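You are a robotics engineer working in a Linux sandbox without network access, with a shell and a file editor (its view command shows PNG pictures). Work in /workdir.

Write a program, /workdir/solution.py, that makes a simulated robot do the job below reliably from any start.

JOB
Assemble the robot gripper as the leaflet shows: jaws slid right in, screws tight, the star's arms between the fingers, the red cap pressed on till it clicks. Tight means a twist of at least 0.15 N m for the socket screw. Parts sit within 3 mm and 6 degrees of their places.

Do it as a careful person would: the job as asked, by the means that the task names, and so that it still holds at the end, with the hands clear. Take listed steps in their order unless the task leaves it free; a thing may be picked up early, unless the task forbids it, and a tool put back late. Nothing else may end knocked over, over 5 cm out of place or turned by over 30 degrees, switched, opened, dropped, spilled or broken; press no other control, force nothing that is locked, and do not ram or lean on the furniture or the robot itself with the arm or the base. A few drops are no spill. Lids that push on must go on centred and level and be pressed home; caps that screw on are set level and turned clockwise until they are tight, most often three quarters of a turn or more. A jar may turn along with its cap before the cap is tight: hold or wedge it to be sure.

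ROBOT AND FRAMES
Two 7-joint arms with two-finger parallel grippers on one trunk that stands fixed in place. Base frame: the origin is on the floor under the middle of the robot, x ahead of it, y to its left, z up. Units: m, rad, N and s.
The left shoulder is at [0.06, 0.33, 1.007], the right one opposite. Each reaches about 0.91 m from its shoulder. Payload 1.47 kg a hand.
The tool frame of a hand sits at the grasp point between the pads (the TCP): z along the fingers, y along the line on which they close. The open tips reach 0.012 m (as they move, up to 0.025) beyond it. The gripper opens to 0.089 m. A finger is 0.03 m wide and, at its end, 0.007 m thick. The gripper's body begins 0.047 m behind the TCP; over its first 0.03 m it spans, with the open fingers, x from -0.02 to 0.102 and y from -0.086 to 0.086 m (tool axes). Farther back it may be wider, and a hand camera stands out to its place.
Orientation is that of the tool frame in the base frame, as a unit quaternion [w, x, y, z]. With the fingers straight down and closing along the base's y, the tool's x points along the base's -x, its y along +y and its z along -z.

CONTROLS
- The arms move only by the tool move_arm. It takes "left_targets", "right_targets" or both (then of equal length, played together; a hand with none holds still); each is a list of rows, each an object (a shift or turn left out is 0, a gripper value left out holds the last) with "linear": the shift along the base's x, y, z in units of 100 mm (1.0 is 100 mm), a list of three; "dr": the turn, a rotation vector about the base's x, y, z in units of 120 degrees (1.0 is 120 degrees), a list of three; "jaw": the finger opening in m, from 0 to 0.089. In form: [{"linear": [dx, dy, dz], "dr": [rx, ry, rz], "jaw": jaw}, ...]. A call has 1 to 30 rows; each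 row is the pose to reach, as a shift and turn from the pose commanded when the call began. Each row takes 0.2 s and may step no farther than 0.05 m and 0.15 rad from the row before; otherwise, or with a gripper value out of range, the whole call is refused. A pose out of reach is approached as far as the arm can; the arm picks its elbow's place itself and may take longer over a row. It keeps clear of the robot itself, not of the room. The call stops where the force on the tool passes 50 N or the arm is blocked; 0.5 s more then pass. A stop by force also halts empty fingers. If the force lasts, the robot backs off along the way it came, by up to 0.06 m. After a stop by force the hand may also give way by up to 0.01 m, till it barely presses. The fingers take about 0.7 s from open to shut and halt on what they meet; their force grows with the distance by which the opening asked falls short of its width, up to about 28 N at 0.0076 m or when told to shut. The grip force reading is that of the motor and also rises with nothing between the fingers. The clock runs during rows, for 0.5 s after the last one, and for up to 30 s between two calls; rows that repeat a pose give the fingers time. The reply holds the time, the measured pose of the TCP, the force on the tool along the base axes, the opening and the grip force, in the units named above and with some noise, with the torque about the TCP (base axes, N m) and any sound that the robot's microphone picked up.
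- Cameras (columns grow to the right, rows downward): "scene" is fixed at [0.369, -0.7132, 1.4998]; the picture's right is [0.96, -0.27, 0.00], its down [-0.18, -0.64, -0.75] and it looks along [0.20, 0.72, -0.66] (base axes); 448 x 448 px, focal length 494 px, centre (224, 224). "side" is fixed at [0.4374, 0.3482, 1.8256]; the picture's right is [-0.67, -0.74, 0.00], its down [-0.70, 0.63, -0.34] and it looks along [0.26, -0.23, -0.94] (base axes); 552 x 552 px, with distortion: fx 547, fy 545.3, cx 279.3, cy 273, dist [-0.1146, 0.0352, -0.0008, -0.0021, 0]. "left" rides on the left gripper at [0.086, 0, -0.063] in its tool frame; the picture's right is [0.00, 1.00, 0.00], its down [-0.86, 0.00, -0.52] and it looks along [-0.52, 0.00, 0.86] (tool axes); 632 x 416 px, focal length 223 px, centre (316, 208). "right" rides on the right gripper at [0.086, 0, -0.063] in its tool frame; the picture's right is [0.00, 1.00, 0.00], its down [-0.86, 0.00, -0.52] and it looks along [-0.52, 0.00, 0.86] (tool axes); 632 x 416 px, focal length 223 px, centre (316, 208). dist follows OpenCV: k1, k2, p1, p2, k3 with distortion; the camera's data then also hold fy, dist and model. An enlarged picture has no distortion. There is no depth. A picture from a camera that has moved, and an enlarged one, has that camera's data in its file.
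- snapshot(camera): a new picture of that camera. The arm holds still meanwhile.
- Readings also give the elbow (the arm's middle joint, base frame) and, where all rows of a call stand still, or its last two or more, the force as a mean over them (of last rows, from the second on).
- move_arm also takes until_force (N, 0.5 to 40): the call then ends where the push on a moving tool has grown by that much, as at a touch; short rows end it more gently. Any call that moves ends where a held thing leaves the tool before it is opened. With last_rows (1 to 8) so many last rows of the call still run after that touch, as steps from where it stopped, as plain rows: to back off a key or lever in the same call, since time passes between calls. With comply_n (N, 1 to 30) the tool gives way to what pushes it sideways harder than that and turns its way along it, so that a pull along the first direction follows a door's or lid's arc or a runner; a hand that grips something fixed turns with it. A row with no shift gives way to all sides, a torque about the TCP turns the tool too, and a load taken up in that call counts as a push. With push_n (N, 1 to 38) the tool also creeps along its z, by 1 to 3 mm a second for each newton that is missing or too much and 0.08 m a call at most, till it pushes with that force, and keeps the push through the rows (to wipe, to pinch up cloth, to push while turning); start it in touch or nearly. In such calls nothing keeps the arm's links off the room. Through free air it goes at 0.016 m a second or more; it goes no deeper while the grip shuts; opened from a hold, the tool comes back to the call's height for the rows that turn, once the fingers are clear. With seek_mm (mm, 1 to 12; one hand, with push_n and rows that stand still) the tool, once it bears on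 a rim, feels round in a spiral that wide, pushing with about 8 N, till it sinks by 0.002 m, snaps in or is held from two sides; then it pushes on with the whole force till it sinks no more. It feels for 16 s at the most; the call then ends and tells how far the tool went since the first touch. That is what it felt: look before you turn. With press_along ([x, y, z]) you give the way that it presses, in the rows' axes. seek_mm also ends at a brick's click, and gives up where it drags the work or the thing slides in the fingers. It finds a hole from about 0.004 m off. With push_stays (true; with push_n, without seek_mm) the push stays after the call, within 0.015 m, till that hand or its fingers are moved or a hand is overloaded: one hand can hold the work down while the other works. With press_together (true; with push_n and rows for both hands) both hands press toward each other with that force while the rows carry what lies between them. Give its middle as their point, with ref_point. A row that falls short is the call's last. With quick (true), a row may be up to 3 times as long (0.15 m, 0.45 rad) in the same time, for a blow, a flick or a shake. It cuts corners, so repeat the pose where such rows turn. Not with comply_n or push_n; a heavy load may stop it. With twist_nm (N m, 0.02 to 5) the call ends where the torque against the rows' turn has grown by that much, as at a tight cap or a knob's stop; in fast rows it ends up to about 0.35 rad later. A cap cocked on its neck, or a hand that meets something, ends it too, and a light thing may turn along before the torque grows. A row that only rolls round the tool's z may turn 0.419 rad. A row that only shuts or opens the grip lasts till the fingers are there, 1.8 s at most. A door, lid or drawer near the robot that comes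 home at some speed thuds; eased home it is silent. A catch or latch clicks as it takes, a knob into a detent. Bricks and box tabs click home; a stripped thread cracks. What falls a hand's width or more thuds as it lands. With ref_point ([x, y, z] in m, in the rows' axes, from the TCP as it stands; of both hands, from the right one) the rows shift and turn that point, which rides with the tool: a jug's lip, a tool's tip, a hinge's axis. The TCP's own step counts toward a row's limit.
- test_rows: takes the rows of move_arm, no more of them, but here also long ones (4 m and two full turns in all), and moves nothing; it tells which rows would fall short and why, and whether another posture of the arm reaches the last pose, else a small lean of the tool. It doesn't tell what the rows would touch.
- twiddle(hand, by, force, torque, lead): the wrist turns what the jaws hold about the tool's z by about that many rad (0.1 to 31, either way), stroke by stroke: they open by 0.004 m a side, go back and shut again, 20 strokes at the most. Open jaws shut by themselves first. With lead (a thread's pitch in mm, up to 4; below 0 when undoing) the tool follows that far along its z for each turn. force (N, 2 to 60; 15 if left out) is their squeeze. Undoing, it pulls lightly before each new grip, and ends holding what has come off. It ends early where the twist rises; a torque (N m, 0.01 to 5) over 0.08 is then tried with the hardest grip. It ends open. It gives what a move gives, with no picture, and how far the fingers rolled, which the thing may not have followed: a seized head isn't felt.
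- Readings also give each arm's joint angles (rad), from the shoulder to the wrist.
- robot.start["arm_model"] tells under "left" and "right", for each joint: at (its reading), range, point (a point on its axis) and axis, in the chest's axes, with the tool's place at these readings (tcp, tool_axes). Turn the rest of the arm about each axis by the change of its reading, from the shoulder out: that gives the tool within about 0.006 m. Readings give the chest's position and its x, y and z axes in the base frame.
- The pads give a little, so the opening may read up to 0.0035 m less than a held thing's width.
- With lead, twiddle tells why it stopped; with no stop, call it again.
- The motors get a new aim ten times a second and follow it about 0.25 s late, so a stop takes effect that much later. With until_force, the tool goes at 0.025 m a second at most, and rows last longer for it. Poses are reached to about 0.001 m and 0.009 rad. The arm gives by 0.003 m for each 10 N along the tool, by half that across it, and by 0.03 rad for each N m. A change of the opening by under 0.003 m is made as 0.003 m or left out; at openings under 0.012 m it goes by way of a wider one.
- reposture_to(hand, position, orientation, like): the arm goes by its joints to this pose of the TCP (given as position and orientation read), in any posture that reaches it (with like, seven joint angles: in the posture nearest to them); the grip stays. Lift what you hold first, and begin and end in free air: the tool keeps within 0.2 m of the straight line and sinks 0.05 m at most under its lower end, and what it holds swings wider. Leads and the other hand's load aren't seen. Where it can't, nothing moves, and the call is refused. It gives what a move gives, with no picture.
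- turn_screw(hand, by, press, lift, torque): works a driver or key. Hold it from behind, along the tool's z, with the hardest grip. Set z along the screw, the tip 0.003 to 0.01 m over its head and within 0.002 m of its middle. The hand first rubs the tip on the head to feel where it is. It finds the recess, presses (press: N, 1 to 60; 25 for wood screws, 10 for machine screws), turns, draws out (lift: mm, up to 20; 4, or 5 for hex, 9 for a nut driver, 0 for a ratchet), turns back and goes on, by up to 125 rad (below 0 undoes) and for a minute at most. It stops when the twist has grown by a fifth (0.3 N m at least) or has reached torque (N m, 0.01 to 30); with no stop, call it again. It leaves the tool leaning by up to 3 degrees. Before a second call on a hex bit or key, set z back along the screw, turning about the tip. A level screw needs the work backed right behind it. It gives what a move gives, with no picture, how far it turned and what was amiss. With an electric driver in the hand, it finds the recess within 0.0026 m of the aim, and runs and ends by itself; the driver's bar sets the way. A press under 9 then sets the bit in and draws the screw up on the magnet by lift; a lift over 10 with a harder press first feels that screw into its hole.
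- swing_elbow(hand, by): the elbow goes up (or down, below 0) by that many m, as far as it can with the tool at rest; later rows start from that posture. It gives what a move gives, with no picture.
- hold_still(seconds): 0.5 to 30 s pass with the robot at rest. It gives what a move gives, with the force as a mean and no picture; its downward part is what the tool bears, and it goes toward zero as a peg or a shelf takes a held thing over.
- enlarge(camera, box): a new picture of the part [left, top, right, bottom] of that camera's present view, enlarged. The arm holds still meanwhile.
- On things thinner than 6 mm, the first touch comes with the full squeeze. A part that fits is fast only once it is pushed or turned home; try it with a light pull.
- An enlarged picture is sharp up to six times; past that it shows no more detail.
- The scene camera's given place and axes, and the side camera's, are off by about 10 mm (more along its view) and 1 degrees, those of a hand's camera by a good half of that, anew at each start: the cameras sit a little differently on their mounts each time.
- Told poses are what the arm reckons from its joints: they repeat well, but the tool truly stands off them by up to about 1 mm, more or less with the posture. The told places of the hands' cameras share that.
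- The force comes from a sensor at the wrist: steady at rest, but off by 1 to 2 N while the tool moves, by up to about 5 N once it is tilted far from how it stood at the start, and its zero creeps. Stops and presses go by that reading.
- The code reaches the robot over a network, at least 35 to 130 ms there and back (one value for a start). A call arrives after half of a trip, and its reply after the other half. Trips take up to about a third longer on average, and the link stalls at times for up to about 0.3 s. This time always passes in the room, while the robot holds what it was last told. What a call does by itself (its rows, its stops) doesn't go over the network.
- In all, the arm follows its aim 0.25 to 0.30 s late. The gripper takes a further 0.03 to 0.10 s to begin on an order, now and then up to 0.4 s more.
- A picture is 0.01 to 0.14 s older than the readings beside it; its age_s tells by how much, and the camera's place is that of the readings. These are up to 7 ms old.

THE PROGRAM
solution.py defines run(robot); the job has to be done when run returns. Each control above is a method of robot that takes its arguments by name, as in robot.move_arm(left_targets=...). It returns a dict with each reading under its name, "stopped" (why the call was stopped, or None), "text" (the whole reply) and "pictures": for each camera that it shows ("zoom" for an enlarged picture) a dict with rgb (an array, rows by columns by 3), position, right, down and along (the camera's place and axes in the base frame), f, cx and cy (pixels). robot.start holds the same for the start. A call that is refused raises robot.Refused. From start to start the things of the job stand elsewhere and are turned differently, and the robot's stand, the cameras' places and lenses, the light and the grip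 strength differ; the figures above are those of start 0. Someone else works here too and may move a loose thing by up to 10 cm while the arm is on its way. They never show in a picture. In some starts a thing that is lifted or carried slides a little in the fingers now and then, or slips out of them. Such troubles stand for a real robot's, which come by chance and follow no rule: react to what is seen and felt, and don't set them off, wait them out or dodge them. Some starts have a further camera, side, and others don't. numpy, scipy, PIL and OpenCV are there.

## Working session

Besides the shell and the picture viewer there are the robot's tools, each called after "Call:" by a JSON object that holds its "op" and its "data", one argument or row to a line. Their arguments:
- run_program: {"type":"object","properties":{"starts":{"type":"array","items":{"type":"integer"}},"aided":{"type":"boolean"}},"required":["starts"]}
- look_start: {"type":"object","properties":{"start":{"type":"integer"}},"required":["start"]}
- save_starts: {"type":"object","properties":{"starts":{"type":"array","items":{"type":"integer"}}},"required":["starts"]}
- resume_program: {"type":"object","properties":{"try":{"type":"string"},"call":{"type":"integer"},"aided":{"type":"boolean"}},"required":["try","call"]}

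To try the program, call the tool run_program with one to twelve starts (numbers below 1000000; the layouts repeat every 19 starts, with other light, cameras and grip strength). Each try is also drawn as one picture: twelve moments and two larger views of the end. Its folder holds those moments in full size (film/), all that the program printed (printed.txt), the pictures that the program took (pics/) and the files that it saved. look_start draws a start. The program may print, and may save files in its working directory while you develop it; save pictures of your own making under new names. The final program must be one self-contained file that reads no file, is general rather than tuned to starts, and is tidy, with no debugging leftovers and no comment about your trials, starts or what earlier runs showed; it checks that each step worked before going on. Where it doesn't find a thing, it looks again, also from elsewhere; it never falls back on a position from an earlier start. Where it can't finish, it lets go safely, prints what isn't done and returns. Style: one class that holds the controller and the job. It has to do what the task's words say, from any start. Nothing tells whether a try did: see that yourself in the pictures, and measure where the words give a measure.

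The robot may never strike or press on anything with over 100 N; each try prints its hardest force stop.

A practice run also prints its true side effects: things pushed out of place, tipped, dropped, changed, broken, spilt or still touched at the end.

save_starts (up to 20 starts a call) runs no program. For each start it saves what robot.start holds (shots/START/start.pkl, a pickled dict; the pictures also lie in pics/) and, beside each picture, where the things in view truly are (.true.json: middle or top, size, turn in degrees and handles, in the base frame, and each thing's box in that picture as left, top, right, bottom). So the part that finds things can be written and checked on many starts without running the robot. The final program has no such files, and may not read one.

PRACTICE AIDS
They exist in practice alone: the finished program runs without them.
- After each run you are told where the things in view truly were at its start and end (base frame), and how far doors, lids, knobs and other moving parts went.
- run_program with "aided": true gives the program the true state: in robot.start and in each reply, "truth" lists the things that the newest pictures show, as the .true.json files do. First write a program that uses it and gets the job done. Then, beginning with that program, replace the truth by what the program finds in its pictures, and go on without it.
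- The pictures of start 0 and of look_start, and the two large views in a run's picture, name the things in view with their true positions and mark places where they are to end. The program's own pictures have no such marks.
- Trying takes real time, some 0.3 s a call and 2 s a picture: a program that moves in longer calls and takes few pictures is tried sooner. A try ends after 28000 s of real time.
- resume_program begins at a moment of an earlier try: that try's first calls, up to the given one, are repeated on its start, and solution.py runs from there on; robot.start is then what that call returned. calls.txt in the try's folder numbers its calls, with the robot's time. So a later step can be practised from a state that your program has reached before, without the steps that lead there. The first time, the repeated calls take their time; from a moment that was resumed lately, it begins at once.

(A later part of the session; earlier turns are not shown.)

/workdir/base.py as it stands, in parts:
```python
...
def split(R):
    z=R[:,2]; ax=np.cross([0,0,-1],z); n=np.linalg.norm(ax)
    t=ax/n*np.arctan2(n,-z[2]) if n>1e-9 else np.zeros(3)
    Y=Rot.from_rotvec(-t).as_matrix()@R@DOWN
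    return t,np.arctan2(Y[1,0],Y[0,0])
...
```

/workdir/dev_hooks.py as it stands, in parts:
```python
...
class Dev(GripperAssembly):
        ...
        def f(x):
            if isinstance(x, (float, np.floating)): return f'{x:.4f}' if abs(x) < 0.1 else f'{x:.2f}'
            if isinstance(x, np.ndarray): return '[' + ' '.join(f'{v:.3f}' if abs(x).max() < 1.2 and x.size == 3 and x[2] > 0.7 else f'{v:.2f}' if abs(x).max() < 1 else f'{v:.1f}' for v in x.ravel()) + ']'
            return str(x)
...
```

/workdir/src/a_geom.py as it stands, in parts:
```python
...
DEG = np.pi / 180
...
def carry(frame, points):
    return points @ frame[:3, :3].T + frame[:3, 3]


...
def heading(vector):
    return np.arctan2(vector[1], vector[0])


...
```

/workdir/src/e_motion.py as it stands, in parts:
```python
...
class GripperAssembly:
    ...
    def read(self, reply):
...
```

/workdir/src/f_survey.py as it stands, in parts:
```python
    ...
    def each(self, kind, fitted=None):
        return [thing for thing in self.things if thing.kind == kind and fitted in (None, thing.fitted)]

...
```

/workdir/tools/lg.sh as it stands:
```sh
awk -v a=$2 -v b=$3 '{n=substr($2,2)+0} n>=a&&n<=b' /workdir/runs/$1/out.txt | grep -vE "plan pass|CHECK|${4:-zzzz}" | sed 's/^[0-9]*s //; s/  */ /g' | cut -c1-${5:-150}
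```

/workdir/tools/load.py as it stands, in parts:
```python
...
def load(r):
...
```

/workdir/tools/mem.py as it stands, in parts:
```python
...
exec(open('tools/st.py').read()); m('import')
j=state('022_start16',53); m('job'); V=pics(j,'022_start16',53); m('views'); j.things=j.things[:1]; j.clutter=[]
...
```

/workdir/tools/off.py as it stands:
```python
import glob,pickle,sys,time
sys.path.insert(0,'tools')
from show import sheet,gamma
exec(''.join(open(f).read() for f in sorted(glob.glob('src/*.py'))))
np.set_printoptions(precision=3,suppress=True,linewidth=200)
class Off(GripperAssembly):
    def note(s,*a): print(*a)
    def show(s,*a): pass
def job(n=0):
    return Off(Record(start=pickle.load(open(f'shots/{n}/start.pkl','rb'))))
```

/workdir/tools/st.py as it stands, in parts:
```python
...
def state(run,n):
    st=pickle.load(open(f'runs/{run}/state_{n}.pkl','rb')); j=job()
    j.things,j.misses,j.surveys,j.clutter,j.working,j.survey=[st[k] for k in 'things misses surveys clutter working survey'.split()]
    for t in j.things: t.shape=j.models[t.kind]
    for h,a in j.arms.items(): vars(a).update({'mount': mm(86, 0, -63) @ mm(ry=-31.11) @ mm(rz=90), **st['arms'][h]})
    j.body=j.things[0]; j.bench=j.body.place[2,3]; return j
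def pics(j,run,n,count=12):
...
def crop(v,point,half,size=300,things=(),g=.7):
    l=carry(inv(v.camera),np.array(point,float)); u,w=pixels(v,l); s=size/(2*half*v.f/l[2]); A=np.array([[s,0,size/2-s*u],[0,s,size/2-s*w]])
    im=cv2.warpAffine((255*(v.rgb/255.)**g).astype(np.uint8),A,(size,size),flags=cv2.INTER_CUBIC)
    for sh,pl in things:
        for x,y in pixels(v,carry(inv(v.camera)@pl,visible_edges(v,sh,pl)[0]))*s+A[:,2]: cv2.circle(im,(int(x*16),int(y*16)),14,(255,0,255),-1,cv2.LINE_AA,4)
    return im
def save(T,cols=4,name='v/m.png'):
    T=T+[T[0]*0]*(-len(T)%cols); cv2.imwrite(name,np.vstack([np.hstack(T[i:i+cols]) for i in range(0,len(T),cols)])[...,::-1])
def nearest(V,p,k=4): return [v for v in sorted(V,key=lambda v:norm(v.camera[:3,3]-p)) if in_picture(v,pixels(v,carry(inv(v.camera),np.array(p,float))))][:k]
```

```bash
cd /workdir && cat src/a_geom.py
```

```text
"""Assembles the three-jaw robot gripper that the leaflet shows.

Every thing on the bench has a solid model. The models' edges are fitted to the
hand cameras' pictures to calibrate the cameras, to find the parts, to measure how
a part sits in the fingers and to check it in its place. The same models keep the
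hands clear when grasps are planned.
"""
import contextlib
import functools
import itertools
from types import SimpleNamespace as Record

import cv2
import numpy as np
from scipy import ndimage
from scipy.spatial import ConvexHull
from scipy.spatial.transform import Rotation

MM = 1e-3
DEG = np.pi / 180
UP = np.array([0.0, 0.0, 1.0])
HANDS = ("left", "right")


# ---------------------------------------------------------------- poses (4 x 4)

def pose(shift=(0, 0, 0), turn=(0, 0, 0)):
    result = np.eye(4)
    result[:3, :3] = cv2.Rodrigues(np.array(turn, float))[0]
    result[:3, 3] = shift
    return result


def mm(x=0.0, y=0.0, z=0.0, rx=0.0, ry=0.0, rz=0.0):
    """A pose from millimetres and degrees."""
    return pose(np.array([x, y, z]) * MM, np.array([rx, ry, rz]) * DEG)


def inv(frame):
    result = np.eye(4)
    result[:3, :3] = frame[:3, :3].T
    result[:3, 3] = -frame[:3, :3].T @ frame[:3, 3]
    return result


def rigid(frame):
    """The pose with its rounding errors taken out."""
    return pose(frame[:3, 3], Rotation.from_matrix(frame[:3, :3]).as_rotvec())


def carry(frame, points):
    return points @ frame[:3, :3].T + frame[:3, 3]


def turn_between(start, goal):
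    return Rotation.from_matrix(goal[:3, :3] @ start[:3, :3].T).as_rotvec()


def nudged(frame, shift=(0, 0, 0), turn=(0, 0, 0), pivot=None):
    """The pose shifted, and turned about a pivot (its own origin if none), in base axes."""
    pivot = frame[:3, 3] if pivot is None else pivot
    return pose(pivot + shift, turn) @ pose(-pivot) @ frame


def between(start, goal, share):
    return nudged(start, share * (goal - start)[:3, 3], share * turn_between(start, goal))


def separation(first, second):
    """How far apart two poses are, with their turn counted at a lever of 0.1 m."""
    return norm((first - second)[:3, 3]) + 0.1 * norm(turn_between(first, second))


def raised(frame, height):
    return pose(UP * height) @ frame


def norm(vectors):
    return np.linalg.norm(vectors, axis=-1)


def heading(vector):
    return np.arctan2(vector[1], vector[0])


def wrap(angle, period=2 * np.pi):
    return (angle + period / 2) % period - period / 2


def swing(start, goal):
    """The shortest turn that takes one unit vector to another."""
    axis = np.cross(start, goal)
    if norm(axis) < 1e-9:
        return np.zeros(3) if start @ goal > 0 else np.pi * np.roll(start, 1)
    return axis / norm(axis) * np.arctan2(norm(axis), start @ goal)


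# ---------------------------------------------------------------- solid models

@functools.lru_cache(maxsize=64)
def outline_field(corners, mirrored):
    """The signed distance from an outline (with its mirror image, if asked) as (table, corner, cell size)."""
    outline = np.reshape(corners, (-1, 2))
    low, high = outline.min(0) - 5 * MM, outline.max(0) + 5 * MM
    cell = max(0.08 * MM, np.ptp(outline, axis=0).max() / 600)
    inside = np.zeros(((high - low) / cell).astype(int)[::-1], np.uint8)
    for side in (1, -1)[:1 + mirrored]:
        cv2.fillPoly(inside, [np.round((outline * (side, 1) - low) / cell).astype(np.int32)], 1)
    field = cv2.distanceTransform(1 - inside, cv2.DIST_L2, 5) - cv2.distanceTransform(inside, cv2.DIST_L2, 5)
    return field.astype(np.float16), low, cell


def solid(outline, span=None, at=None, holes=(), drawn=True, smooth=False):
    """An outline in mm, extruded over a span of z or, with no span, revolved as (r, z)."""
    outline = np.array(outline, float) * MM
    if span is None:
        hull = np.array([(x, y, z) for radius, z in outline for x, y in arc(radius, 0, 360, count=25)])
    else:
        hull = np.array([(x, y, z * MM) for x, y in outline for z in span])
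    field, corner, cell = outline_field(tuple(outline.ravel()), span is None)
    at = np.eye(4) if at is None else at
    low, high = carry(at, hull).min(0), carry(at, hull).max(0)
    return Record(outline=outline, round=span is None, hull=hull, bounds=np.array([hull.min(0), hull.max(0)]),
                  at=at, back=inv(at), middle=(low + high) / 2, half=(high - low) / 2, holes=holes,
                  field=field, corner=corner, cell=cell, drawn=drawn, smooth=smooth)


def box(x, y, z, **more):
    return solid([(x[0], y[0]), (x[1], y[0]), (x[1], y[1]), (x[0], y[1])], z, **more)


def rod(radius, low, high, **more):
    return solid([(0, low), (radius, low), (radius, high), (0, high)], **more)


def soft_box(half, radius, at):
    """The solids of a box with rounded edges."""
    solids = []
    for axis in range(3):
        x, y, z = np.roll(half, -axis) - radius
        frame = at @ pose(turn=np.ones(3) * axis * 120 * DEG / np.sqrt(3))
        solids.append(box((-x, x), (-y, y), (-z - radius, z + radius), at=frame, drawn=False))
        solids += [rod(radius, -z, z, at=frame @ mm(u, v), smooth=True) for u in (-x, x) for v in (-y, y)]
    return solids


def bore(radius, low, top, chamfer, **more):
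    wide = radius + chamfer
    return solid([(0, low), (radius, low), (radius, top - chamfer), (wide, top), (wide, top + 3), (0, top + 3)],
                 **more)


def arc(radius, start, end, centre=(0, 0), count=16):
    return [(centre[0] + radius * np.cos(a), centre[1] + radius * np.sin(a))
            for a in np.linspace(start, end, count) * DEG]


def solid_distance(piece, points):
    """Signed distance from points in the model's frame to one solid."""
    local = carry(piece.back, points)
    across = np.hypot(local[..., 0], local[..., 1]) if piece.round else local[..., 0]
    u = (across - piece.corner[0]) / piece.cell
    v = (local[..., 2 if piece.round else 1] - piece.corner[1]) / piece.cell
    column, row = np.clip(u, 0, piece.field.shape[1] - 1), np.clip(v, 0, piece.field.shape[0] - 1)
    result = piece.field[(row + 0.5).astype(int), (column + 0.5).astype(int)]
    result = (result + np.hypot(u - column, v - row)) * piece.cell
    if not piece.round:
        beyond = np.maximum(piece.bounds[0, 2] - local[..., 2], local[..., 2] - piece.bounds[1, 2])
        result = np.where((result > 0) & (beyond > 0), np.hypot(result, beyond), np.maximum(result, beyond))
    for hole in piece.holes:
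        result = np.maximum(result, -solid_distance(hole, points))
    return result


def distance(solids, points):
    return np.min([solid_distance(piece, points) for piece in solids], axis=0)


def grid(*ranges):
    return np.stack(np.meshgrid(*ranges, indexing="ij"), -1).reshape(-1, len(ranges))


def along_line(start, end, spacing):
    count = max(1, int(round(norm(end - start) / spacing)))
    return start + np.outer((np.arange(count) + 0.5) / count, end - start)


def solid_edges(piece, spacing):
    """The edges of one solid, each as (points, tangents) in the solid's own frame."""
    if piece.round:
        for radius, z in piece.outline[piece.outline[:, 0] > 0]:
            a = np.linspace(0, 2 * np.pi, max(16, int(2 * np.pi * radius / spacing)), endpoint=False)
            yield np.c_[radius * np.cos(a), radius * np.sin(a), z + 0 * a], np.c_[-np.sin(a), np.cos(a), 0 * a]
        return
    low, high = piece.bounds[:, 2]
    for a, b in zip(piece.outline, np.roll(piece.outline, -1, 0)):
        for start, end in np.array([[(*a, low), (*b, low)], [(*a, high), (*b, high)], [(*a, low), (*a, high)]]):
            points = along_line(start, end, spacing)
            yield points, np.tile((end - start) / norm(end - start), (len(points), 1))


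def is_crease(solids, points, tangents):
    """Tells real edges from seams and buried edges by the share of matter around them."""
    first = np.cross(tangents, (0.31, 0.53, 0.79))
    first /= norm(first)[:, None]
    a = np.linspace(0, 2 * np.pi, 48, endpoint=False)[:, None, None]
    ring = points + 0.8 * MM * (first * np.cos(a) + np.cross(tangents, first) * np.sin(a))
    share = (distance(solids, ring) < 0).mean(0)
    return ((share > 0.1) & (share < 0.46)) | ((share > 0.66) & (share < 0.92))


def skin_of(solids, spacing):
    """Points all over the surface."""
    clouds = []
    for piece in solids:
        rim = np.concatenate([piece.outline] + [along_line(a, b, spacing) for a, b in
                                                zip(piece.outline, np.roll(piece.outline, -1, 0))
                                                if norm(b - a) > spacing])
        if piece.round:
            cloud = [(x, y, z) for radius, z in rim for x, y in arc(radius, 0, 360, count=int(7 * radius / spacing) + 1)]
        else:
            x, y, z = (np.linspace(a, b, int((b - a) / spacing) + 2) for a, b in piece.bounds.T)
            cloud = np.r_[[(*point, height) for point in rim for height in z], grid(x, y, z[[0, -1]])]
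        clouds.append(carry(piece.at, np.array(cloud)))
    points = np.concatenate(clouds)
    return points[abs(distance(solids, points)) < 0.7 * MM]


def model(solids, colour=None, spacing=1.0, folds=1, flips=False):
    """A rigid thing: its solids, points on its edges and its surface, and its round flanks. It looks the
    same `folds` times in a turn about z (0 if it is round) and, if it `flips`, also upside down."""
    spacing *= MM
    points, tangents, flanks = [], [], []
    for piece in [each for piece in solids if piece.drawn for each in (piece, *piece.holes)]:
        for edge, tangent in () if piece.smooth else solid_edges(piece, spacing):
            points.append(carry(piece.at, edge))
            tangents.append(tangent @ piece.at[:3, :3].T)
        if piece.round:
            flanks += [(piece, along_line(a, b, spacing), (b[0] - a[0]) / (b[1] - a[1]))
                       for a, b in zip(piece.outline, np.roll(piece.outline, -1, 0))
                       if abs(b[1] - a[1]) > 1.6 * MM and a[0] + b[0] > 0]
    points, tangents = np.concatenate(points), np.concatenate(tangents)
    real = is_crease(solids, points, tangents)
    skin = skin_of(solids, 2.2 * spacing)
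    hull = np.concatenate([carry(piece.at, piece.hull) for piece in solids])
    low, high = hull.min(0), hull.max(0)
    middle = (low + high) / 2 * (1 if folds == 1 else UP)
    shape = Record(solids=solids, colour=colour, points=points[real], tangents=tangents[real], flanks=flanks,
                   skin=skin, hull=hull, middle=middle, radius=norm(hull - middle).max(), low=low, high=high,
                   folds=folds, flips=flips, sketches={})
    shape.rests = rests_of(shape) if colour else []
    return shape


def rests_of(shape):
    """The ways in which a model can rest on a plane, upright first, each with marks on its upper side."""
    inner = grid(*(np.linspace(a, b, 21) for a, b in zip(shape.low, shape.high)))
    centre = inner[distance(shape.solids, inner) < 0].mean(0)

    def stays(down, angle):
        tipped = carry(pose(turn=swing(UP, down)), np.c_[arc(np.sin(angle), 0, 360), np.full(16, np.cos(angle))])
        heights = ((shape.hull - centre) @ np.r_[[down], tipped].T).max(0)
        return heights[0] < heights.min() + 0.06 * MM

    downs = [-UP]
    for down in ConvexHull(shape.hull).equations[:, :3]:
        bearing = wrap(heading(down) + 0.1, 2 * np.pi / shape.folds) - 0.1 if shape.folds else np.pi
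        down = np.array([norm(down[:2]) * np.cos(bearing), norm(down[:2]) * np.sin(bearing), down[2]])
        if all(down @ other < 0.99 for other in downs) and not (shape.flips and down[2] > 0.1) and stays(down, 0.1):
            downs.append(down)
    rests = []
    for down in downs:
        place = pose(turn=swing(down, -UP)) @ pose(-shape.middle)
        place = raised(place, -carry(place, shape.hull)[:, 2].min())
        marks = shape.skin[(distance(shape.solids, shape.skin + down * MM) < -0.6 * MM)
                           & ~hidden_by(shape, shape.skin, shape.middle - down, -0.25 * MM)]
        folds = shape.folds if abs(down[2]) > 0.99 else 1 + shape.flips
        width = norm(carry(place, shape.hull)[:, :2]).max()
        rests.append(Record(place=place, marks=marks[np.linspace(0, len(marks) - 1, 12).astype(int)],
                            steady=stays(down, 0.5), period=2 * np.pi / max(folds, 1),
                            yaws=int(max(width / (0.9 * MM), 24) / folds) if folds else 1))
    return rests


def clearance(things, points, limit=0.02):
    """The distance from each point to the nearest of the (model, pose) things, up to a limit."""
    result = np.full(len(points), limit)
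    columns = np.ascontiguousarray(points.T)
    for shape, place in things:
        middle, reach = carry(place, shape.middle), shape.radius + limit
        near = np.flatnonzero(abs(columns[1] - middle[1]) < reach)
        near = near[abs(columns[0, near] - middle[0]) < reach]
        local = carry(inv(place), points[near])
        for piece in shape.solids if len(near) else ():
            close = np.arange(len(near))
            for axis in (2, 1, 0):
                close = close[abs(local[close, axis] - piece.middle[axis]) < piece.half[axis] + limit]
            if len(close):
                result[near[close]] = np.minimum(result[near[close]], solid_distance(piece, local[close]))
    return result


def edges_from(shape, eye):
    """Points and tangents of the creases and of the round flanks' outlines, for an eye in the model's frame."""
    points, tangents = [], []
    for piece, rings, slope in shape.flanks:
        local = carry(piece.back, eye)
        cosine = (rings[0, 0] + slope * (local[2] - rings[0, 1])) / max(np.hypot(*local[:2]), 1e-6)
        for side in (1, -1) if abs(cosine) < 1 else ():
            a = heading(local) + side * np.arccos(cosine)
            points.append(carry(piece.at, np.c_[rings[:, 0] * np.cos(a), rings[:, 0] * np.sin(a), rings[:, 1]]))
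            tangent = np.array([slope * np.cos(a), slope * np.sin(a), 1]) / np.hypot(slope, 1)
            tangents.append(np.tile(piece.at[:3, :3] @ tangent, (len(rings), 1)))
    if not points:
        return shape.points, shape.tangents
    points, tangents = np.concatenate(points), np.concatenate(tangents)
    real = abs(distance(shape.solids, points)) < 0.4 * MM
    return np.r_[shape.points, points[real]], np.r_[shape.tangents, tangents[real]]


def hidden_by(shape, points, eye, margin):
    """Which points lie behind the model, grown by a margin; all in the model's frame."""
    hidden = np.zeros(len(points), bool)
    for piece in shape.solids:
        start = carry(piece.back, points)
        ray = carry(piece.back, eye) - start + 1e-12
        ends = (piece.bounds[:, None] + np.array([-margin, margin])[:, None, None] - start) / ray
        enter, leave = np.maximum(ends.min(0).max(1), 0), np.minimum(ends.max(0).min(1), 1)
        rays = np.flatnonzero((leave > enter) & ~hidden)
        if len(rays):
            steps = int(((leave - enter) * norm(ray))[rays].max() / (1.5 * MM)) + 4
            share = enter[rays, None] + np.outer((leave - enter)[rays], np.linspace(0, 1, min(steps, 60)) ** 1.5)
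            samples = points[rays, None] + share[..., None] * (eye - points[rays])[:, None]
            hidden[rays] = (solid_distance(piece, samples) < margin).any(1)
    return hidden
```

```bash
cd /workdir && cat > t1.py <<'E'
exec(open('tools/pl.py').read().split("if __name__")[0])
j=state('023_start12',224)
for t in j.things: print(t.kind,t.fitted,t.place[:3,3].round(3),round(heading(t.place[:3,0])/DEG))
print([(carry(p,m.middle).round(3),(m.high-m.low).round(3)) for m,p in j.clutter])
V=pics(j,'023_start12',52,12); t=j.each('dowel',fitted=False)[0]
save([crop(v,t.place[:3,3],0.09,400) for v in nearest(V,t.place[:3,3],3)],3)
E
python3 t1.py; cat src/d_find.py
```

```text
# ---------------------------------------------------------------- searching pictures for models

def edge_maps(view):
    """For eight directions, how clearly (0 to 255) each pixel lies on an edge that runs that way."""
    if view.edges is None:
        dx, dy = (np.float32(image) / 1000 for image in (view.dx, view.dy))
        xx, yy, xy = (dx * dx).sum(2), (dy * dy).sum(2), (dx * dy).sum(2)
        floor = 0.12 + 0.4 * cv2.dilate(np.sqrt(xx + yy), np.ones((5, 5)))
        view.edges = np.zeros((8, *xx.shape), np.uint8)
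        for k in range(8):
            c, s = float(np.cos(k * np.pi / 8)), float(np.sin(k * np.pi / 8))
            askew = abs(c * c * xx + s * s * yy + 2 * c * s * xy)
            clean = np.maximum(np.sqrt(abs(xx + yy - askew)) - 1.2 * np.sqrt(askew), 0) ** 2
            view.edges[k] = 255 * clean / (clean + floor ** 2)
    return view.edges


def sketch(shape, eye):
    """A few of the edge points and tangents that show from about this direction (model's frame)."""
    direction = tuple(np.round(5 * (eye - shape.middle) / norm(eye - shape.middle)))
    if direction not in shape.sketches:
        eye = shape.middle + 0.07 * np.array(direction)
        points, tangents = edges_from(shape, eye)
        kept = np.flatnonzero(abs(tangents @ direction) < 0.85 * norm(direction))
        kept = kept[~hidden_by(shape, points[kept], eye, -0.25 * MM)]
        kept = kept[np.linspace(0, len(kept) - 1, min(len(kept), 90)).astype(int)]
        shape.sketches[direction] = points[kept], tangents[kept]
    return shape.sketches[direction]


def scan(views, shape, place, shifts):
    """How well the model's edges match the views at each shift of its pose."""
    matched, counted = np.zeros(len(shifts)), np.zeros(len(shifts))
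    for view in views:
        seen_as = inv(view.camera) @ place
        points, tangents = sketch(shape, inv(seen_as)[:3, 3])
        local = carry(seen_as, points)
        along = pixels(view, carry(seen_as, points + tangents * MM)) - pixels(view, local)
        bins = np.round(heading(along.T) * 8 / np.pi).astype(int) % 8
        spots = pixels(view, local + (shifts @ view.camera[:3, :3])[:, None])
        shown = in_picture(view, spots)
        spots = (spots * shown[..., None] + 0.5).astype(int)
        matched += (edge_maps(view)[bins, spots[..., 1], spots[..., 0]] * shown).mean(1)
        counted += shown.mean(1)
    return matched / 255 / np.maximum(counted + 0.2, 1.2)


def best_match(views, shape, places, shifts):
    """The best of all shifts of all poses, as (score, pose)."""
    scores = np.array([scan(views, shape, place, shifts) for place in places])
    which, shift = np.unravel_index(scores.argmax(), scores.shape)
    return scores.max(), pose(shifts[shift]) @ places[which]


def square(half, step):
    steps = np.arange(-half, half + step / 2, step)
    return grid(steps, steps, [0.0])


def shrunk(view, factor):
    """The view with fewer pixels, for searching in coarser steps."""
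    size = np.round(view.size * min(factor, 1)).astype(int)
    return view_of(cv2.resize(view.rgb, tuple(size), interpolation=cv2.INTER_AREA), view.camera,
                   view.f * size[0] / view.size[0], (view.centre + 0.5) * size / view.size - 0.5)


def spun(place, count, pivot=None, period=2 * np.pi):
    return [nudged(place, turn=UP * period * k / count, pivot=pivot) for k in range(count)]


def spot_body(view, shape):
    """Searches one view from above for the gripper's body at any height. Gives its pose and the match."""
    eye, ahead = view.camera[:3, 3], view.camera[:3, 2]
    coarse = shrunk(view, 0.4)
    guesses = [best_match([coarse], shape, [pose(eye - ahead * depth / ahead[2] - UP * shape.high[2])],
                          square(0.8 * depth, 1.7 * depth / coarse.f)) for depth in np.geomspace(0.22, 0.46, 12)]
    fits = []
    for _, place in sorted(guesses, key=lambda guess: -guess[0])[:3]:
        place = best_match([coarse], shape, spun(place, 72), square(6 * MM, 2 * MM))[1]
        fits += [fit_place([view], shape, each, (10, 10, 20, 0, 0, 5), (3, 1.5, 0.7)) for each in spun(place, 3)]
    return best_of(fits)


def fit_mount(tip_views, body_views, fingertip, body, place):
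    """Finds how a camera sits on its hand, from pictures of the fingertips and of the body from all round.
    Gives the mount's error, the body's pose as this hand sees it, and the worst match."""
    def tips(mount):
        return [(view, fingertip, (), lambda n, view=view, tip=tip: (view.told @ mount(n), view.tool @ tip))
                for view in tip_views for tip in fingertip_poses(view.opening)]

    shifts = grid(range(-14, 15, 2), range(-14, 15, 2), range(-24, 25, 2)) * MM
    scores = sum(scan([shrunk(view, 90 / view.f)], fingertip, view.tool @ tip, shifts @ view.told[:3, :3].T)
                 for view in tip_views for tip in fingertip_poses(view.opening))
    first = pose(-shifts[scores.argmax()])
    for view in body_views:
        view.camera = view.told @ first
    place = best_match([shrunk(view, 100 / view.f) for view in body_views], body, [place], shifts * 1.3)[1]

    def mount(numbers):
        return first @ pose(numbers[:3], numbers[3:6])

    def moved(numbers):
        return nudged(place, numbers[6:9], UP * numbers[9])

    terms = tips(mount) + [(view, body, (), lambda n, view=view: (view.told @ mount(n), moved(n)))
                           for view in body_views]
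    numbers, matches = fit(terms, np.repeat((10 * MM, 1.5 * DEG, 10 * MM, 2 * DEG), (3, 3, 3, 1)),
                           (2.5, 1.5, 0.8, 0.4, 0.2))
    return mount(numbers), moved(numbers), (matches[:, 0] / (matches[:, 1] + 5))


COLOURS = ("seen", "stuff", "bright", "black", "blue", "yellow", "red")
CELL = 3 * MM
SURE = 0.6


def colour_maps(view):
    """For each of COLOURS, the pixels that have it. The green mat is the reference for light and cast."""
    if view.colours is None:
        rgb = cv2.GaussianBlur(view.rgb.astype(np.float32), (0, 0), 0.6) + 6
        green = (rgb[..., 1] > 1.08 * rgb[..., 0]) & (rgb[..., 1] > 1.05 * rgb[..., 2])
        mat = np.median(rgb[green], axis=0) if green.mean() > 0.05 else rgb.mean() * np.array([0.95, 1.1, 0.92])
        logs = np.log(rgb / mat)
        red, blue, light = logs[..., 0] - logs[..., 1], logs[..., 2] - logs[..., 1], logs[..., 1]
        grey = np.hypot(red - 0.16, blue - 0.19) < 0.15
        stuff = (np.hypot(red, blue) > 0.11) | (light > 0.42) | (light < -1.0)
        view.colours = np.stack([np.ones_like(grey), stuff, grey & (light > -0.1),
                                 (grey & (light < 0.2)) | (light < -0.9), blue - red > 0.35,
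                                 (red - blue > 0.2) | (light > 0.6), red > 0.55], -1)
        view.colours[silhouette(view, view.screens, 4)] = False
    return view.colours


def silhouette(view, things, margin):
    """The pixels that the (model, pose) things cover, with a margin in pixels."""
    mask = np.zeros(view.size[::-1], np.uint8)
    for shape, place in things:
        for piece in shape.solids:
            local = carry(inv(view.camera) @ place @ piece.at, piece.hull)
            local[:, 2] = np.maximum(local[:, 2], 0.01)
            cv2.fillConvexPoly(mask, cv2.convexHull(np.round(pixels(view, local)).astype(np.int32)), 1)
    return cv2.dilate(mask, np.ones((2 * margin + 1,) * 2)) > 0


def count_cells(survey, maps, layer):
    """For each cell of a layer, how many views see it and how many of them see something there."""
    total = np.zeros((*survey.size[:2], 2), np.uint8)
    for view, each in zip(survey.views, maps):
        plane = inv(view.camera)[:3] @ pose(survey.corner + UP * layer * CELL)
        lens = np.array([[view.f, 0, view.centre[0]], [0, view.f, view.centre[1]], [0, 0, 1]])
        total += cv2.warpPerspective(each, lens @ (plane[:, [1, 0, 3]] * (CELL, CELL, 1)), total.shape[1::-1],
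                                     flags=cv2.INTER_NEAREST | cv2.WARP_INVERSE_MAP)
    return cv2.split(total)


def biggest(mask):
    """The mask's biggest patch, without its thin outgrowths."""
    patches = ndimage.label(ndimage.binary_opening(mask, np.ones((5, 5))))[0]
    return patches == np.bincount(patches.ravel(), minlength=2)[1:].argmax() + 1


def leaflet_stand(survey, covered):
    """The leaflet, if it shows, as a wedge that leans back from the near edge of the biggest covered patch."""
    patch = biggest(covered)
    y = np.flatnonzero(patch.any(0))
    if len(y) * CELL < 0.2:
        return []
    x = patch.argmax(0)[y]
    slope = np.median(np.median((x - x[:, None]) / (y - y[:, None] + 1e-9), 1))
    offset = np.median(x - slope * y)
    y = y[abs(x - offset - slope * y) < 3][[0, -1]]
    half = np.ptp(y) * np.hypot(slope, 1) * CELL / MM / 2 + 8
    wedge = solid([(-2, 0), (260, 0), (260, 275), (150, 275)], (-half, half), at=SIDE_ON)
    foot = survey.corner + np.array([offset + slope * y.mean(), y.mean(), 0]) * CELL
    return [(model([wedge], spacing=30), pose(foot, -UP * np.arctan(slope)))]


def survey_of(views, corner, extent, known):
    """What the views tell of a box on the bench: where the mat is bare, and the cells that things may fill."""
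    survey = Record(views=views, corner=corner, size=np.round(np.array(extent) / CELL).astype(int))
    maps = [colour_maps(view)[..., :2].astype(np.uint8) for view in views]
    seen, stuff = count_cells(survey, maps, 0)
    survey.bare = seen - stuff >= np.maximum(0.5 * seen, 1)
    rim = cv2.convexHull(np.argwhere(biggest(survey.bare)))[:, 0]
    on_bench = cv2.erode(cv2.fillConvexPoly(np.zeros_like(seen), rim[:, ::-1], 1), None) > 0
    floor = corner + grid(range(seen.shape[0]), range(seen.shape[1]), [0]) * CELL
    free = clearance(known, floor).reshape(seen.shape) > 5 * MM
    survey.stands = leaflet_stand(survey, on_bench & free & (seen - stuff <= 0.2 * seen) & (seen > 0))
    mat = Record(solids=[Record(at=np.eye(4), hull=np.c_[rim, np.zeros(len(rim))] * CELL)])
    for view, each in zip(views, maps):
        each[~ndimage.binary_erosion(silhouette(view, [(mat, pose(corner))], 0), iterations=3, border_value=1)] = 0
        each[silhouette(view, [thing for thing in known + survey.stands if thing[0].radius > 0.15], 1)] = 0
    cells = []
    for layer in range(survey.size[2]):
        seen, stuff = count_cells(survey, maps, layer)
        filled = np.argwhere(on_bench & (stuff >= np.maximum(0.6 * seen, 2)))
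        cells.append(np.c_[filled, np.full(len(filled), layer)])
    survey.cells = np.concatenate(cells)
    survey.spots, flags = [], []
    for view, each in zip(views, maps):
        spots = pixels(view, carry(inv(view.camera), corner + survey.cells * CELL))
        shown = in_picture(view, spots, 0)[:, None]
        survey.spots.append(tuple((spots[:, ::-1] * shown + 0.5).astype(np.int16).T))
        flags.append(view.colours[survey.spots[-1]] & shown & (each[survey.spots[-1]][:, :1] > 0))
    survey.unexplained = np.array(flags)
    survey.votes = survey.unexplained.sum(0, dtype=np.uint8)
    survey.ledges = np.zeros(len(survey.cells), bool)
    for shape, place in known:
        explain(survey, shape, place)
    return survey


def explain(survey, shape, place):
    """Strikes from the survey what a known thing accounts for."""
    for view, spots, unexplained in zip(survey.views, survey.spots, survey.unexplained):
        covered = silhouette(view, [(shape, place)], 2)[spots]
        unexplained[covered, 1] = unexplained[covered, COLOURS.index(shape.colour or "stuff")] = False
    points = survey.corner + survey.cells * CELL
    gap = clearance([(shape, place)], points, 3 * MM)
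    survey.unexplained[:, gap < 1 * MM] = False
    skin = np.flatnonzero(abs(gap) < 1.6 * MM)
    survey.ledges[skin] |= clearance([(shape, place)], points[skin] + UP * CELL) > gap[skin] + 1.5 * MM


def views_of(survey, point):
    """The nearest views that have a point in their picture."""
    views = []
    for view in sorted(survey.views, key=lambda view: norm(view.camera[:3, 3] - point)):
        spot = pixels(view, (point - view.camera[:3, 3]) @ view.camera[:3, :3])
        if len(views) < 5 and in_picture(view, spot) and view.colours[int(spot[1]), int(spot[0]), 0]:
            views.append(view)
    return views


def guesses(survey, shape, rest, known):
    """Poses of a model in one way of resting where its colour and its edges show, the best first."""
    colour = COLOURS.index(shape.colour)
    filled = np.zeros(survey.size, bool)
    filled[tuple(survey.cells.T)] = ((survey.votes[:, colour] >= 0.45 * survey.votes[:, 0])
                                     & survey.unexplained[..., colour].any(0))
    floor = np.argwhere(ndimage.maximum_filter(filled.any(-1), 17)[..., None])
    holes = [carry(place @ hole.at, UP * height) + square(CELL, CELL) - survey.corner
             for other, place in known for piece in other.solids for hole in piece.holes
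             for height in np.arange(*hole.bounds[:, 2], CELL)]
    stands = np.concatenate([floor, survey.cells[survey.ledges], *np.round(np.array(holes) / CELL).astype(int)])
    stands = stands[stands[:, 2] + carry(rest.place, rest.marks)[:, 2].max() / CELL < survey.size[2] - 1]
    stands = stands[clearance(known, survey.corner + stands * CELL) > -2 * MM]
    strides = np.array(filled.strides)
    found = []
    for place in spun(rest.place, rest.yaws, np.zeros(3), rest.period):
        marks = np.round(carry(place, rest.marks) / CELL).astype(int)
        feet = stands[filled.take(stands @ strides + (marks @ strides)[:, None], mode="clip").mean(0) >= 0.5]
        tiles = feet // 20 @ (1, 100, 10000)
        for tile in np.unique(tiles):
            spots = survey.corner + feet[tiles == tile] * CELL
            start = pose(spots.mean(0)) @ place
            found.append(best_match(views_of(survey, carry(start, shape.middle)), shape, [start],
                                    spots - spots.mean(0)))
    return sorted(found, key=lambda guess: -guess[0])


def novelty(survey, points, colour):
    """The share of views in which something of a colour shows at the points that no known thing accounts for."""
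    share = np.zeros(survey.size, np.float32)
    shown = survey.unexplained[..., [1, COLOURS.index(colour)]].sum(0).mean(1)
    share[tuple(survey.cells.T)] = shown / np.maximum(survey.votes[:, 0], 1)
    return ndimage.map_coordinates(share, (points - survey.corner).T / CELL, order=0).mean()


def find_things(survey, shape, count, known):
    """The (match, pose) of so many things of a model and of a few runners-up, apart from the known (model, pose)."""
    def apart(first, second):
        return norm(carry(first - second, shape.middle)) > 0.6 * shape.radius

    fits, chosen = [], []
    for number, rest in enumerate(shape.rests if count else ()):
        tried = []
        for score, place in guesses(survey, shape, rest, known):
            near = [other for other in tried if not apart(other, place)]
            if score < 0.15 or len(tried) > 3 + 3 * count:
                break
            if len(near) < 2 and all(norm(turn_between(other, place)) > 0.7 for other in near):
                tried.append(place)
                place, score = fit_place(views_of(survey, carry(place, shape.middle)), shape, place,
                                         (3, 3, 1, 0, 0, 8), (2, 1), known)
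                score += 0.25 * novelty(survey, carry(place, rest.marks), shape.colour) - 0.05 * (number > 0)
                fits.append((score, place))
        chosen = []
        for score, place in sorted(fits, key=lambda each: -each[0]):
            others = known + [(shape, other) for _, other in chosen]
            if score > 0.36 and all(apart(other, place) for _, other in chosen) and (
                    clearance(others, carry(place, shape.skin)) < -2 * MM).mean() < 0.1:
                chosen.append((score, place))
        if len(chosen) >= count and chosen[count - 1][0] > SURE:
            break
    return chosen[:count + 4]


def strangers(survey):
    """Blocks around whatever else stands on the bench."""
    filled = np.zeros(survey.size, bool)
    solid_cells = (survey.unexplained[..., 1].sum(0) >= 2) & (survey.votes[:, 1] >= 0.85 * survey.votes[:, 0])
    filled[tuple(survey.cells[solid_cells].T)] = True
    patches, count = ndimage.label(ndimage.binary_opening(filled[..., 1:4].all(-1), np.ones((3, 3))))
    blocks = []
    for patch in (patches == label + 1 for label in range(count)):
        height = (np.quantile(filled[patch].sum(1), 0.7) + 2) * CELL
        rim = cv2.convexHull(np.argwhere(ndimage.binary_dilation(patch)))[:, 0] * CELL
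        blocks.append((model([solid(rim / MM, (0, height / MM))], spacing=8), pose(survey.corner)))
    return blocksTraceback (most recent call last):
  File "/workdir/t1.py", line 2, in <module>
    j=state('023_start12',224)
  File "<string>", line 4, in state
FileNotFoundError: [Errno 2] No such file or directory: 'runs/023_start12/state_224.pkl'
```

View /workdir/v/m.png

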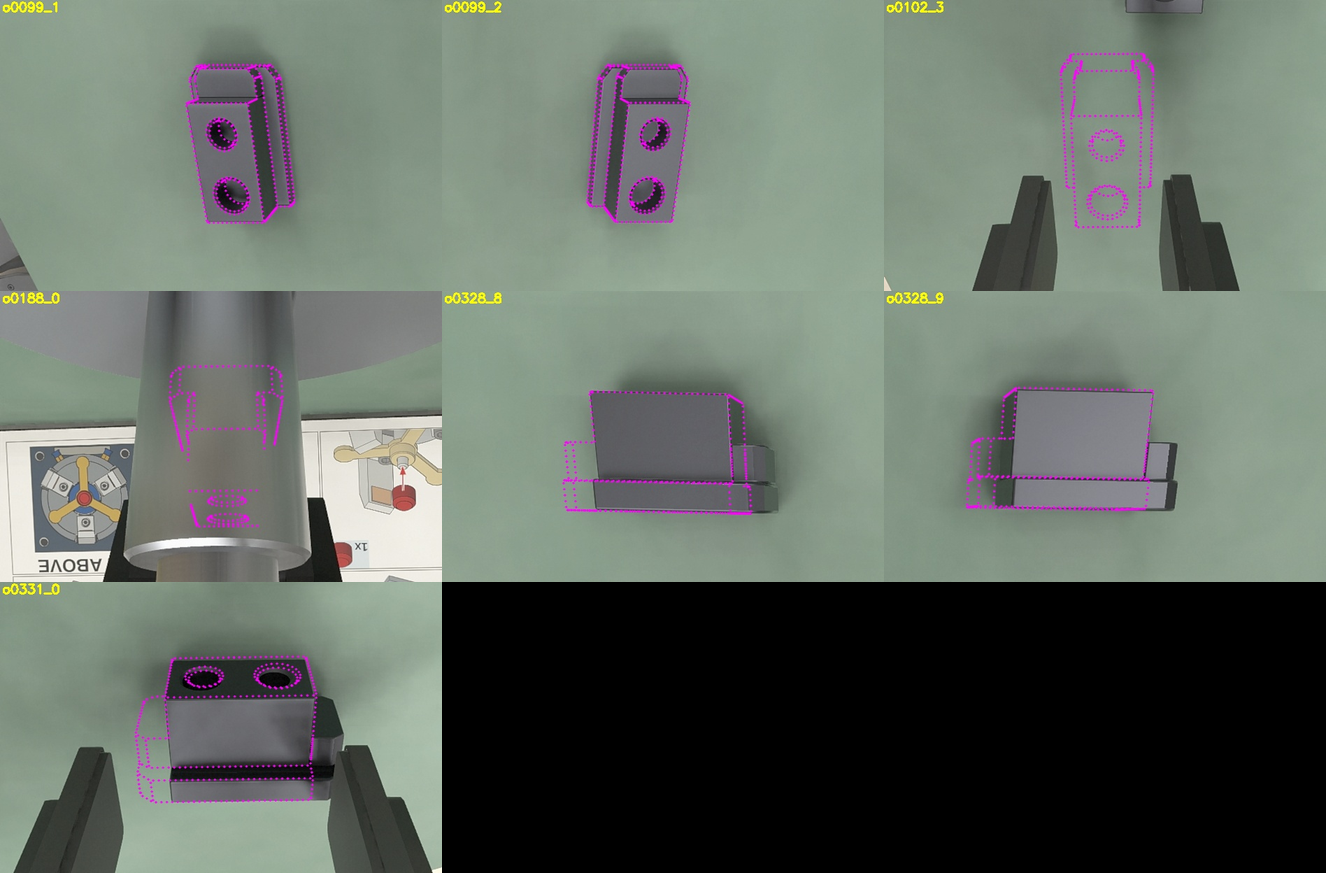

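```bash
cd /workdir && python3 - <<'E'
s=open('tools/st.py').read()
s=s.replace("    st=pickle.load(","    n=max(k for k in [int(f.split('_')[-1][:-4]) for f in glob.glob(f'runs/{run}/state_*.pkl')] if k<=n); print('state',n)\n    st=pickle.load(",1)
open('tools/st.py','w').write(s)
E
grep -m1 "found rack" runs/023_start12/out.txt; sed -i "s/pics(j,'023_start12',52,12)/pics(j,'023_start12',51,12)/" t1.py; python3 t1.py; grep -E "^[0-9]+s #22[34] " runs/023_start12/out.txt | cut -c1-100
```

```text
110s #53 found rack 0.83 0.83 [0.497 -0.296 0.739] 1.00
state 222
body True [ 0.61  -0.051  0.739] 0
rack False [ 0.497 -0.296  0.739] -180
holder False [ 0.718 -0.326  0.74 ] 0
key True [ 0.717 -0.326  0.745] 90
star False [ 0.612 -0.44   0.74 ] 29
piston True [ 0.61  -0.051  0.779] 0
finger False [0.624 0.152 0.741] 25
finger False [0.646 0.084 0.74 ] 149
finger False [0.618 0.28  0.74 ] 11
jaw True [ 0.648 -0.051  0.805] 0
jaw True [ 0.591 -0.085  0.805] -119
jaw True [ 0.591 -0.018  0.805] 121
sleeve True [ 0.61  -0.051  0.779] 0
cover True [ 0.609 -0.051  0.824] 0
cap False [ 0.589 -0.324  0.74 ] 0
screw False [ 0.516 -0.296  0.743] 0
screw False [ 0.516 -0.336  0.743] -8
screw False [ 0.517 -0.256  0.742] 0
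dowel True [ 0.584 -0.098  0.824] -119
dowel False [ 0.672 -0.325  0.739] 0
dowel True [ 0.583 -0.005  0.824] 121
[(array([ 0.987, -0.097,  0.877]), array([0.262, 0.431, 0.275])), (array([0.939, 0.398, 0.751]), array([0.027, 0.015, 0.024]))]
547s #224   plan pass 0.0050 1736 1200 inf
547s #224   plan pass 0.0025 1736 1200 inf
547s #224   plan pass 0.0040 1736 1200 inf
547s #224   plan pass 0.0020 1736 1200 inf
547s #224 SETBACK no dowel is in sight and within reach 
```

```bash
cd /workdir && sh tools/lg.sh 023_start11 320 340 "locate|bearings|found" 130 | head -12;  sh tools/lg.sh 023_start11 399 406 "locate|bearings|found" 170; grep -E "^## (405|406) " runs/023_start11/replies.txt | sed 's/| left_.*left_elbow[^|]*//; s/chest.*chest axes[^|]*//' | cut -c1-600; grep -c astray runs/023*/out.txt; cat src/c_fit.py | sed -n 60,165p
```

```text
#320 inspect screw [-0.68 0.15 0.12] 0.72 0.72 1.00
#320 FIT finger [0.774 0.266 0.740] 1.00
#325 inspect finger [-0.22 0.41 -0.40] 0.70 0.71 0.18
#325 plan left 2.70 0.0065 0.18 8.00 True
#328 before [-0.49 -0.01 -0.10 -0.03 -0.00 0.23] 0.77
#330 closed 0.0394 0.0396 [0.10 0.20 -0.60] [0.03 0.26 -0.06 -0.03 -0.08 -0.15]
#335 grip [-0.05 0.35 0.17 0.25 0.35 -0.04] 0.72 0.72 0.0394
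#339 FIT finger [0.534 0.326 0.740] 1.00
#399 inspect screw [-0.59 0.34 0.32] 0.69 0.70 1.08
#399 FIT finger [0.474 0.261 0.761] -0.0000
#403 inspect finger [-0.33 0.50 -0.51] 0.30 0.31 0.84
#403 plan right 3.23 0.0130 0.42 30.00 False
#405 astray [-0.3 -0.3 172.4 -0.6 0.8 0.7] [0.00 -0.70 -0.60] [1.3 0.6 0.0 1.5 -1.2 1.1 2.0]
#406 SETBACK the right arm falls short of its goal 
## 405 move_arm {'right_targets': 20} clock: 874.7 | right_position: [0.3862, 0.2609, 0.9521] | right_orientation: [0.002, 0.869, 0.007, 0.494] | right_ft_force: [0.0, -0.7, -0.6] | right_torque: [0.05, -0.07, 0.08] | right_gripper_width: 0.034 | right_gripper_force: 0.2 | right_joint angles: [1.3, 0.586, 0.035, 1.548, -1.222, 1.115, 1.97] | right_elbow: [0.113, -0.1309, 1.222] | right hand out of reach, approached as far as the arm can: row 15 (row 15: the arm would meet the other arm; short by 0.043 m and 0.017 rad) | right joints allow a turn about the tool's z of: [1.047, -5.061] | 
## 406 move_arm {'right_targets': 6} clock: 875.5 | right_position: [0.3861, 0.2609, 0.952] | right_orientation: [0.003, 0.869, 0.007, 0.494] | right_ft_force: [0.1, -0.7, -0.4] | right_torque: [0.05, -0.06, 0.09] | right_gripper_width: 0.034 | right_gripper_force: 0.1 | right_joint angles: [1.3, 0.586, 0.037, 1.548, -1.22, 1.115, 1.97] | right_elbow: [0.113, -0.1309, 1.222] | right hand out of reach, approached as far as the arm can: row 1 (row 1: the arm would meet the other arm; short by 0.043 m and 0.0 rad) | right joints allow a turn about the tool's z of: [1.047, -5.061] | 
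runs/023_start11/out.txt:2
runs/023_start12/out.txt:0
runs/023_start14/out.txt:0
runs/023_start3/out.txt:0
runs/023_start4/out.txt:0
runs/023_start6/out.txt:0
    return points[shown], tangents[shown]


def trace_edges(view, seen_as, points, tangents, reach):
    """Searches across each projected edge point for the picture's edges, up to `reach` metres away."""
    local = carry(seen_as, points)
    spots = pixels(view, local)
    along = pixels(view, carry(seen_as, points + tangents * MM)) - spots
    scale = view.f / local[:, 2]
    weight = np.minimum(norm(along) / (scale * MM), 1)
    along /= norm(along)[:, None] + 1e-9
    across = along[:, ::-1] * (-1, 1)
    half = int(np.clip(reach * np.median(scale), 4, 70))
    offsets = np.arange(-half, half + 1.0)
    lines = spots[:, None] + offsets[:, None] * across[:, None]
    stride = np.clip(0.3 * MM * np.median(scale), 0.5, 2.0)
    dx, dy = (sum(sample(image, lines + k * stride * along[:, None]) for k in (-1.5, -0.5, 0.5, 1.5)) / 4000
              for image in (view.dx, view.dy))
    rise = norm(dx * across[:, None, :1] + dy * across[:, None, 1:])
    askew = norm(dx * along[:, None, :1] + dy * along[:, None, 1:])
    before, here, after = rise[:, :-2], rise[:, 1:-1], rise[:, 2:]
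    where = offsets[1:-1] + np.clip(0.5 * (after - before) / (2 * here - before - after + 1e-9), -0.5, 0.5)
    floor = 0.12 + 0.25 * ndimage.maximum_filter1d(rise, 9, axis=1)[:, 1:-1]
    clean = np.maximum(here - 1.2 * askew[:, 1:-1], 0) * ((here >= before) & (here > after))
    strength = clean ** 3 / (clean ** 3 + floor ** 3)
    best = np.argsort(-strength, axis=1)[:, :8]
    return Record(view=view, points=points, spots=spots, across=across, scale=scale, weight=weight,
                  where=np.take_along_axis(where, best, 1), strength=np.take_along_axis(strength, best, 1))


def edge_shift(trace, seen_as):
    return ((pixels(trace.view, carry(seen_as, trace.points)) - trace.spots) * trace.across).sum(1)


def edge_pull(trace, shift, blur):
    """How far (pixels) each edge point is from the picture's edges near it, and how sure that is."""
    width = np.maximum(blur * trace.scale, 0.9)[:, None]
    apart = trace.where - shift[:, None]
    pull = trace.strength * np.exp(-0.5 * (apart / width) ** 2)
    return (pull * apart).sum(1) / (pull.sum(1) + 1e-9), pull.max(1)


def fit(terms, spread, blurs):
    """Finds the numbers that lay models' edges on the pictures' edges.

    A term is (view, model, screens, places); places(numbers) gives the camera's and the model's pose.
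    `spread` is how far each number is expected to be from zero, `blurs` the shrinking search widths
    in mm. Gives the numbers and, for each term, (edge points that match, edge points in view).
    """
    spread = np.array(spread, float)
    numbers = np.zeros(len(spread))
    traces = []

    def seen_as(places, values):
        camera, place = places(values)
        return inv(camera) @ place

    for blur in np.array(blurs) * MM:
        traces = []
        for view, shape, screens, places in terms:
            view.camera, place = places(numbers)
            edges = visible_edges(view, shape, place, screens)
            traces.append(trace_edges(view, seen_as(places, numbers), *edges, 3.5 * blur)
                          if len(edges[0]) > 5 else None)
        for shrink in (1, 1, 0.85, 0.7, 0.6, 0.5):
            stiffness, drive = np.diag(spread ** -2), -numbers / spread ** 2
            for trace, (_, _, _, places) in zip(traces, terms):
                if trace is None:
                    continue
                shift = edge_shift(trace, seen_as(places, numbers))
                slope = np.array([edge_shift(trace, seen_as(places, numbers + step)) - shift
                                  for step in np.eye(len(spread)) * 1e-5]) / 1e-5
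                error, sure = edge_pull(trace, shift, blur * shrink)
                noise = 3 * np.maximum(blur * shrink * trace.scale, 0.9)
                weight = trace.weight * sure / (sure + 0.3) / noise ** 2
                stiffness += (slope * weight) @ slope.T
                drive += (slope * weight) @ error
            numbers = numbers + 1.3 * np.linalg.solve(stiffness, drive)
    matches = np.zeros((len(terms), 2))
    for k, (trace, (_, _, _, places)) in enumerate(zip(traces, terms)):
        if trace is not None:
            sure = edge_pull(trace, edge_shift(trace, seen_as(places, numbers)), 0.3 * MM)[1]
            matches[k] = trace.weight @ sure, trace.weight.sum()
    return numbers, matches


def best_of(fits):
    """Of several (pose, match), the one that matches best."""
    return max(fits, key=lambda result: result[1])


def fit_place(views, shape, place, spread, blurs, screens=(), axes=None):
    """Refines one thing's pose. `spread` is (mm, mm, mm, degrees, degrees, degrees) along and about
    the given axes (the base's, at the thing, if none). Gives the pose and the share of matching edges."""
    axes = pose(place[:3, 3]) if axes is None else axes
    rest = inv(axes) @ place
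    spread = np.array(spread) * np.repeat((MM, DEG), 3)
    free = np.eye(6)[spread > 0]

    def moved(numbers):
        return axes @ pose(*(numbers @ free).reshape(2, 3)) @ rest

    terms = [(view, shape, screens, lambda numbers, camera=view.camera: (camera, moved(numbers)))
             for view in views]
    numbers, matches = fit(terms, spread[spread > 0], blurs)
    return rigid(moved(numbers)), matches[:, 0].sum() / (matches[:, 1].sum() + 5)
```

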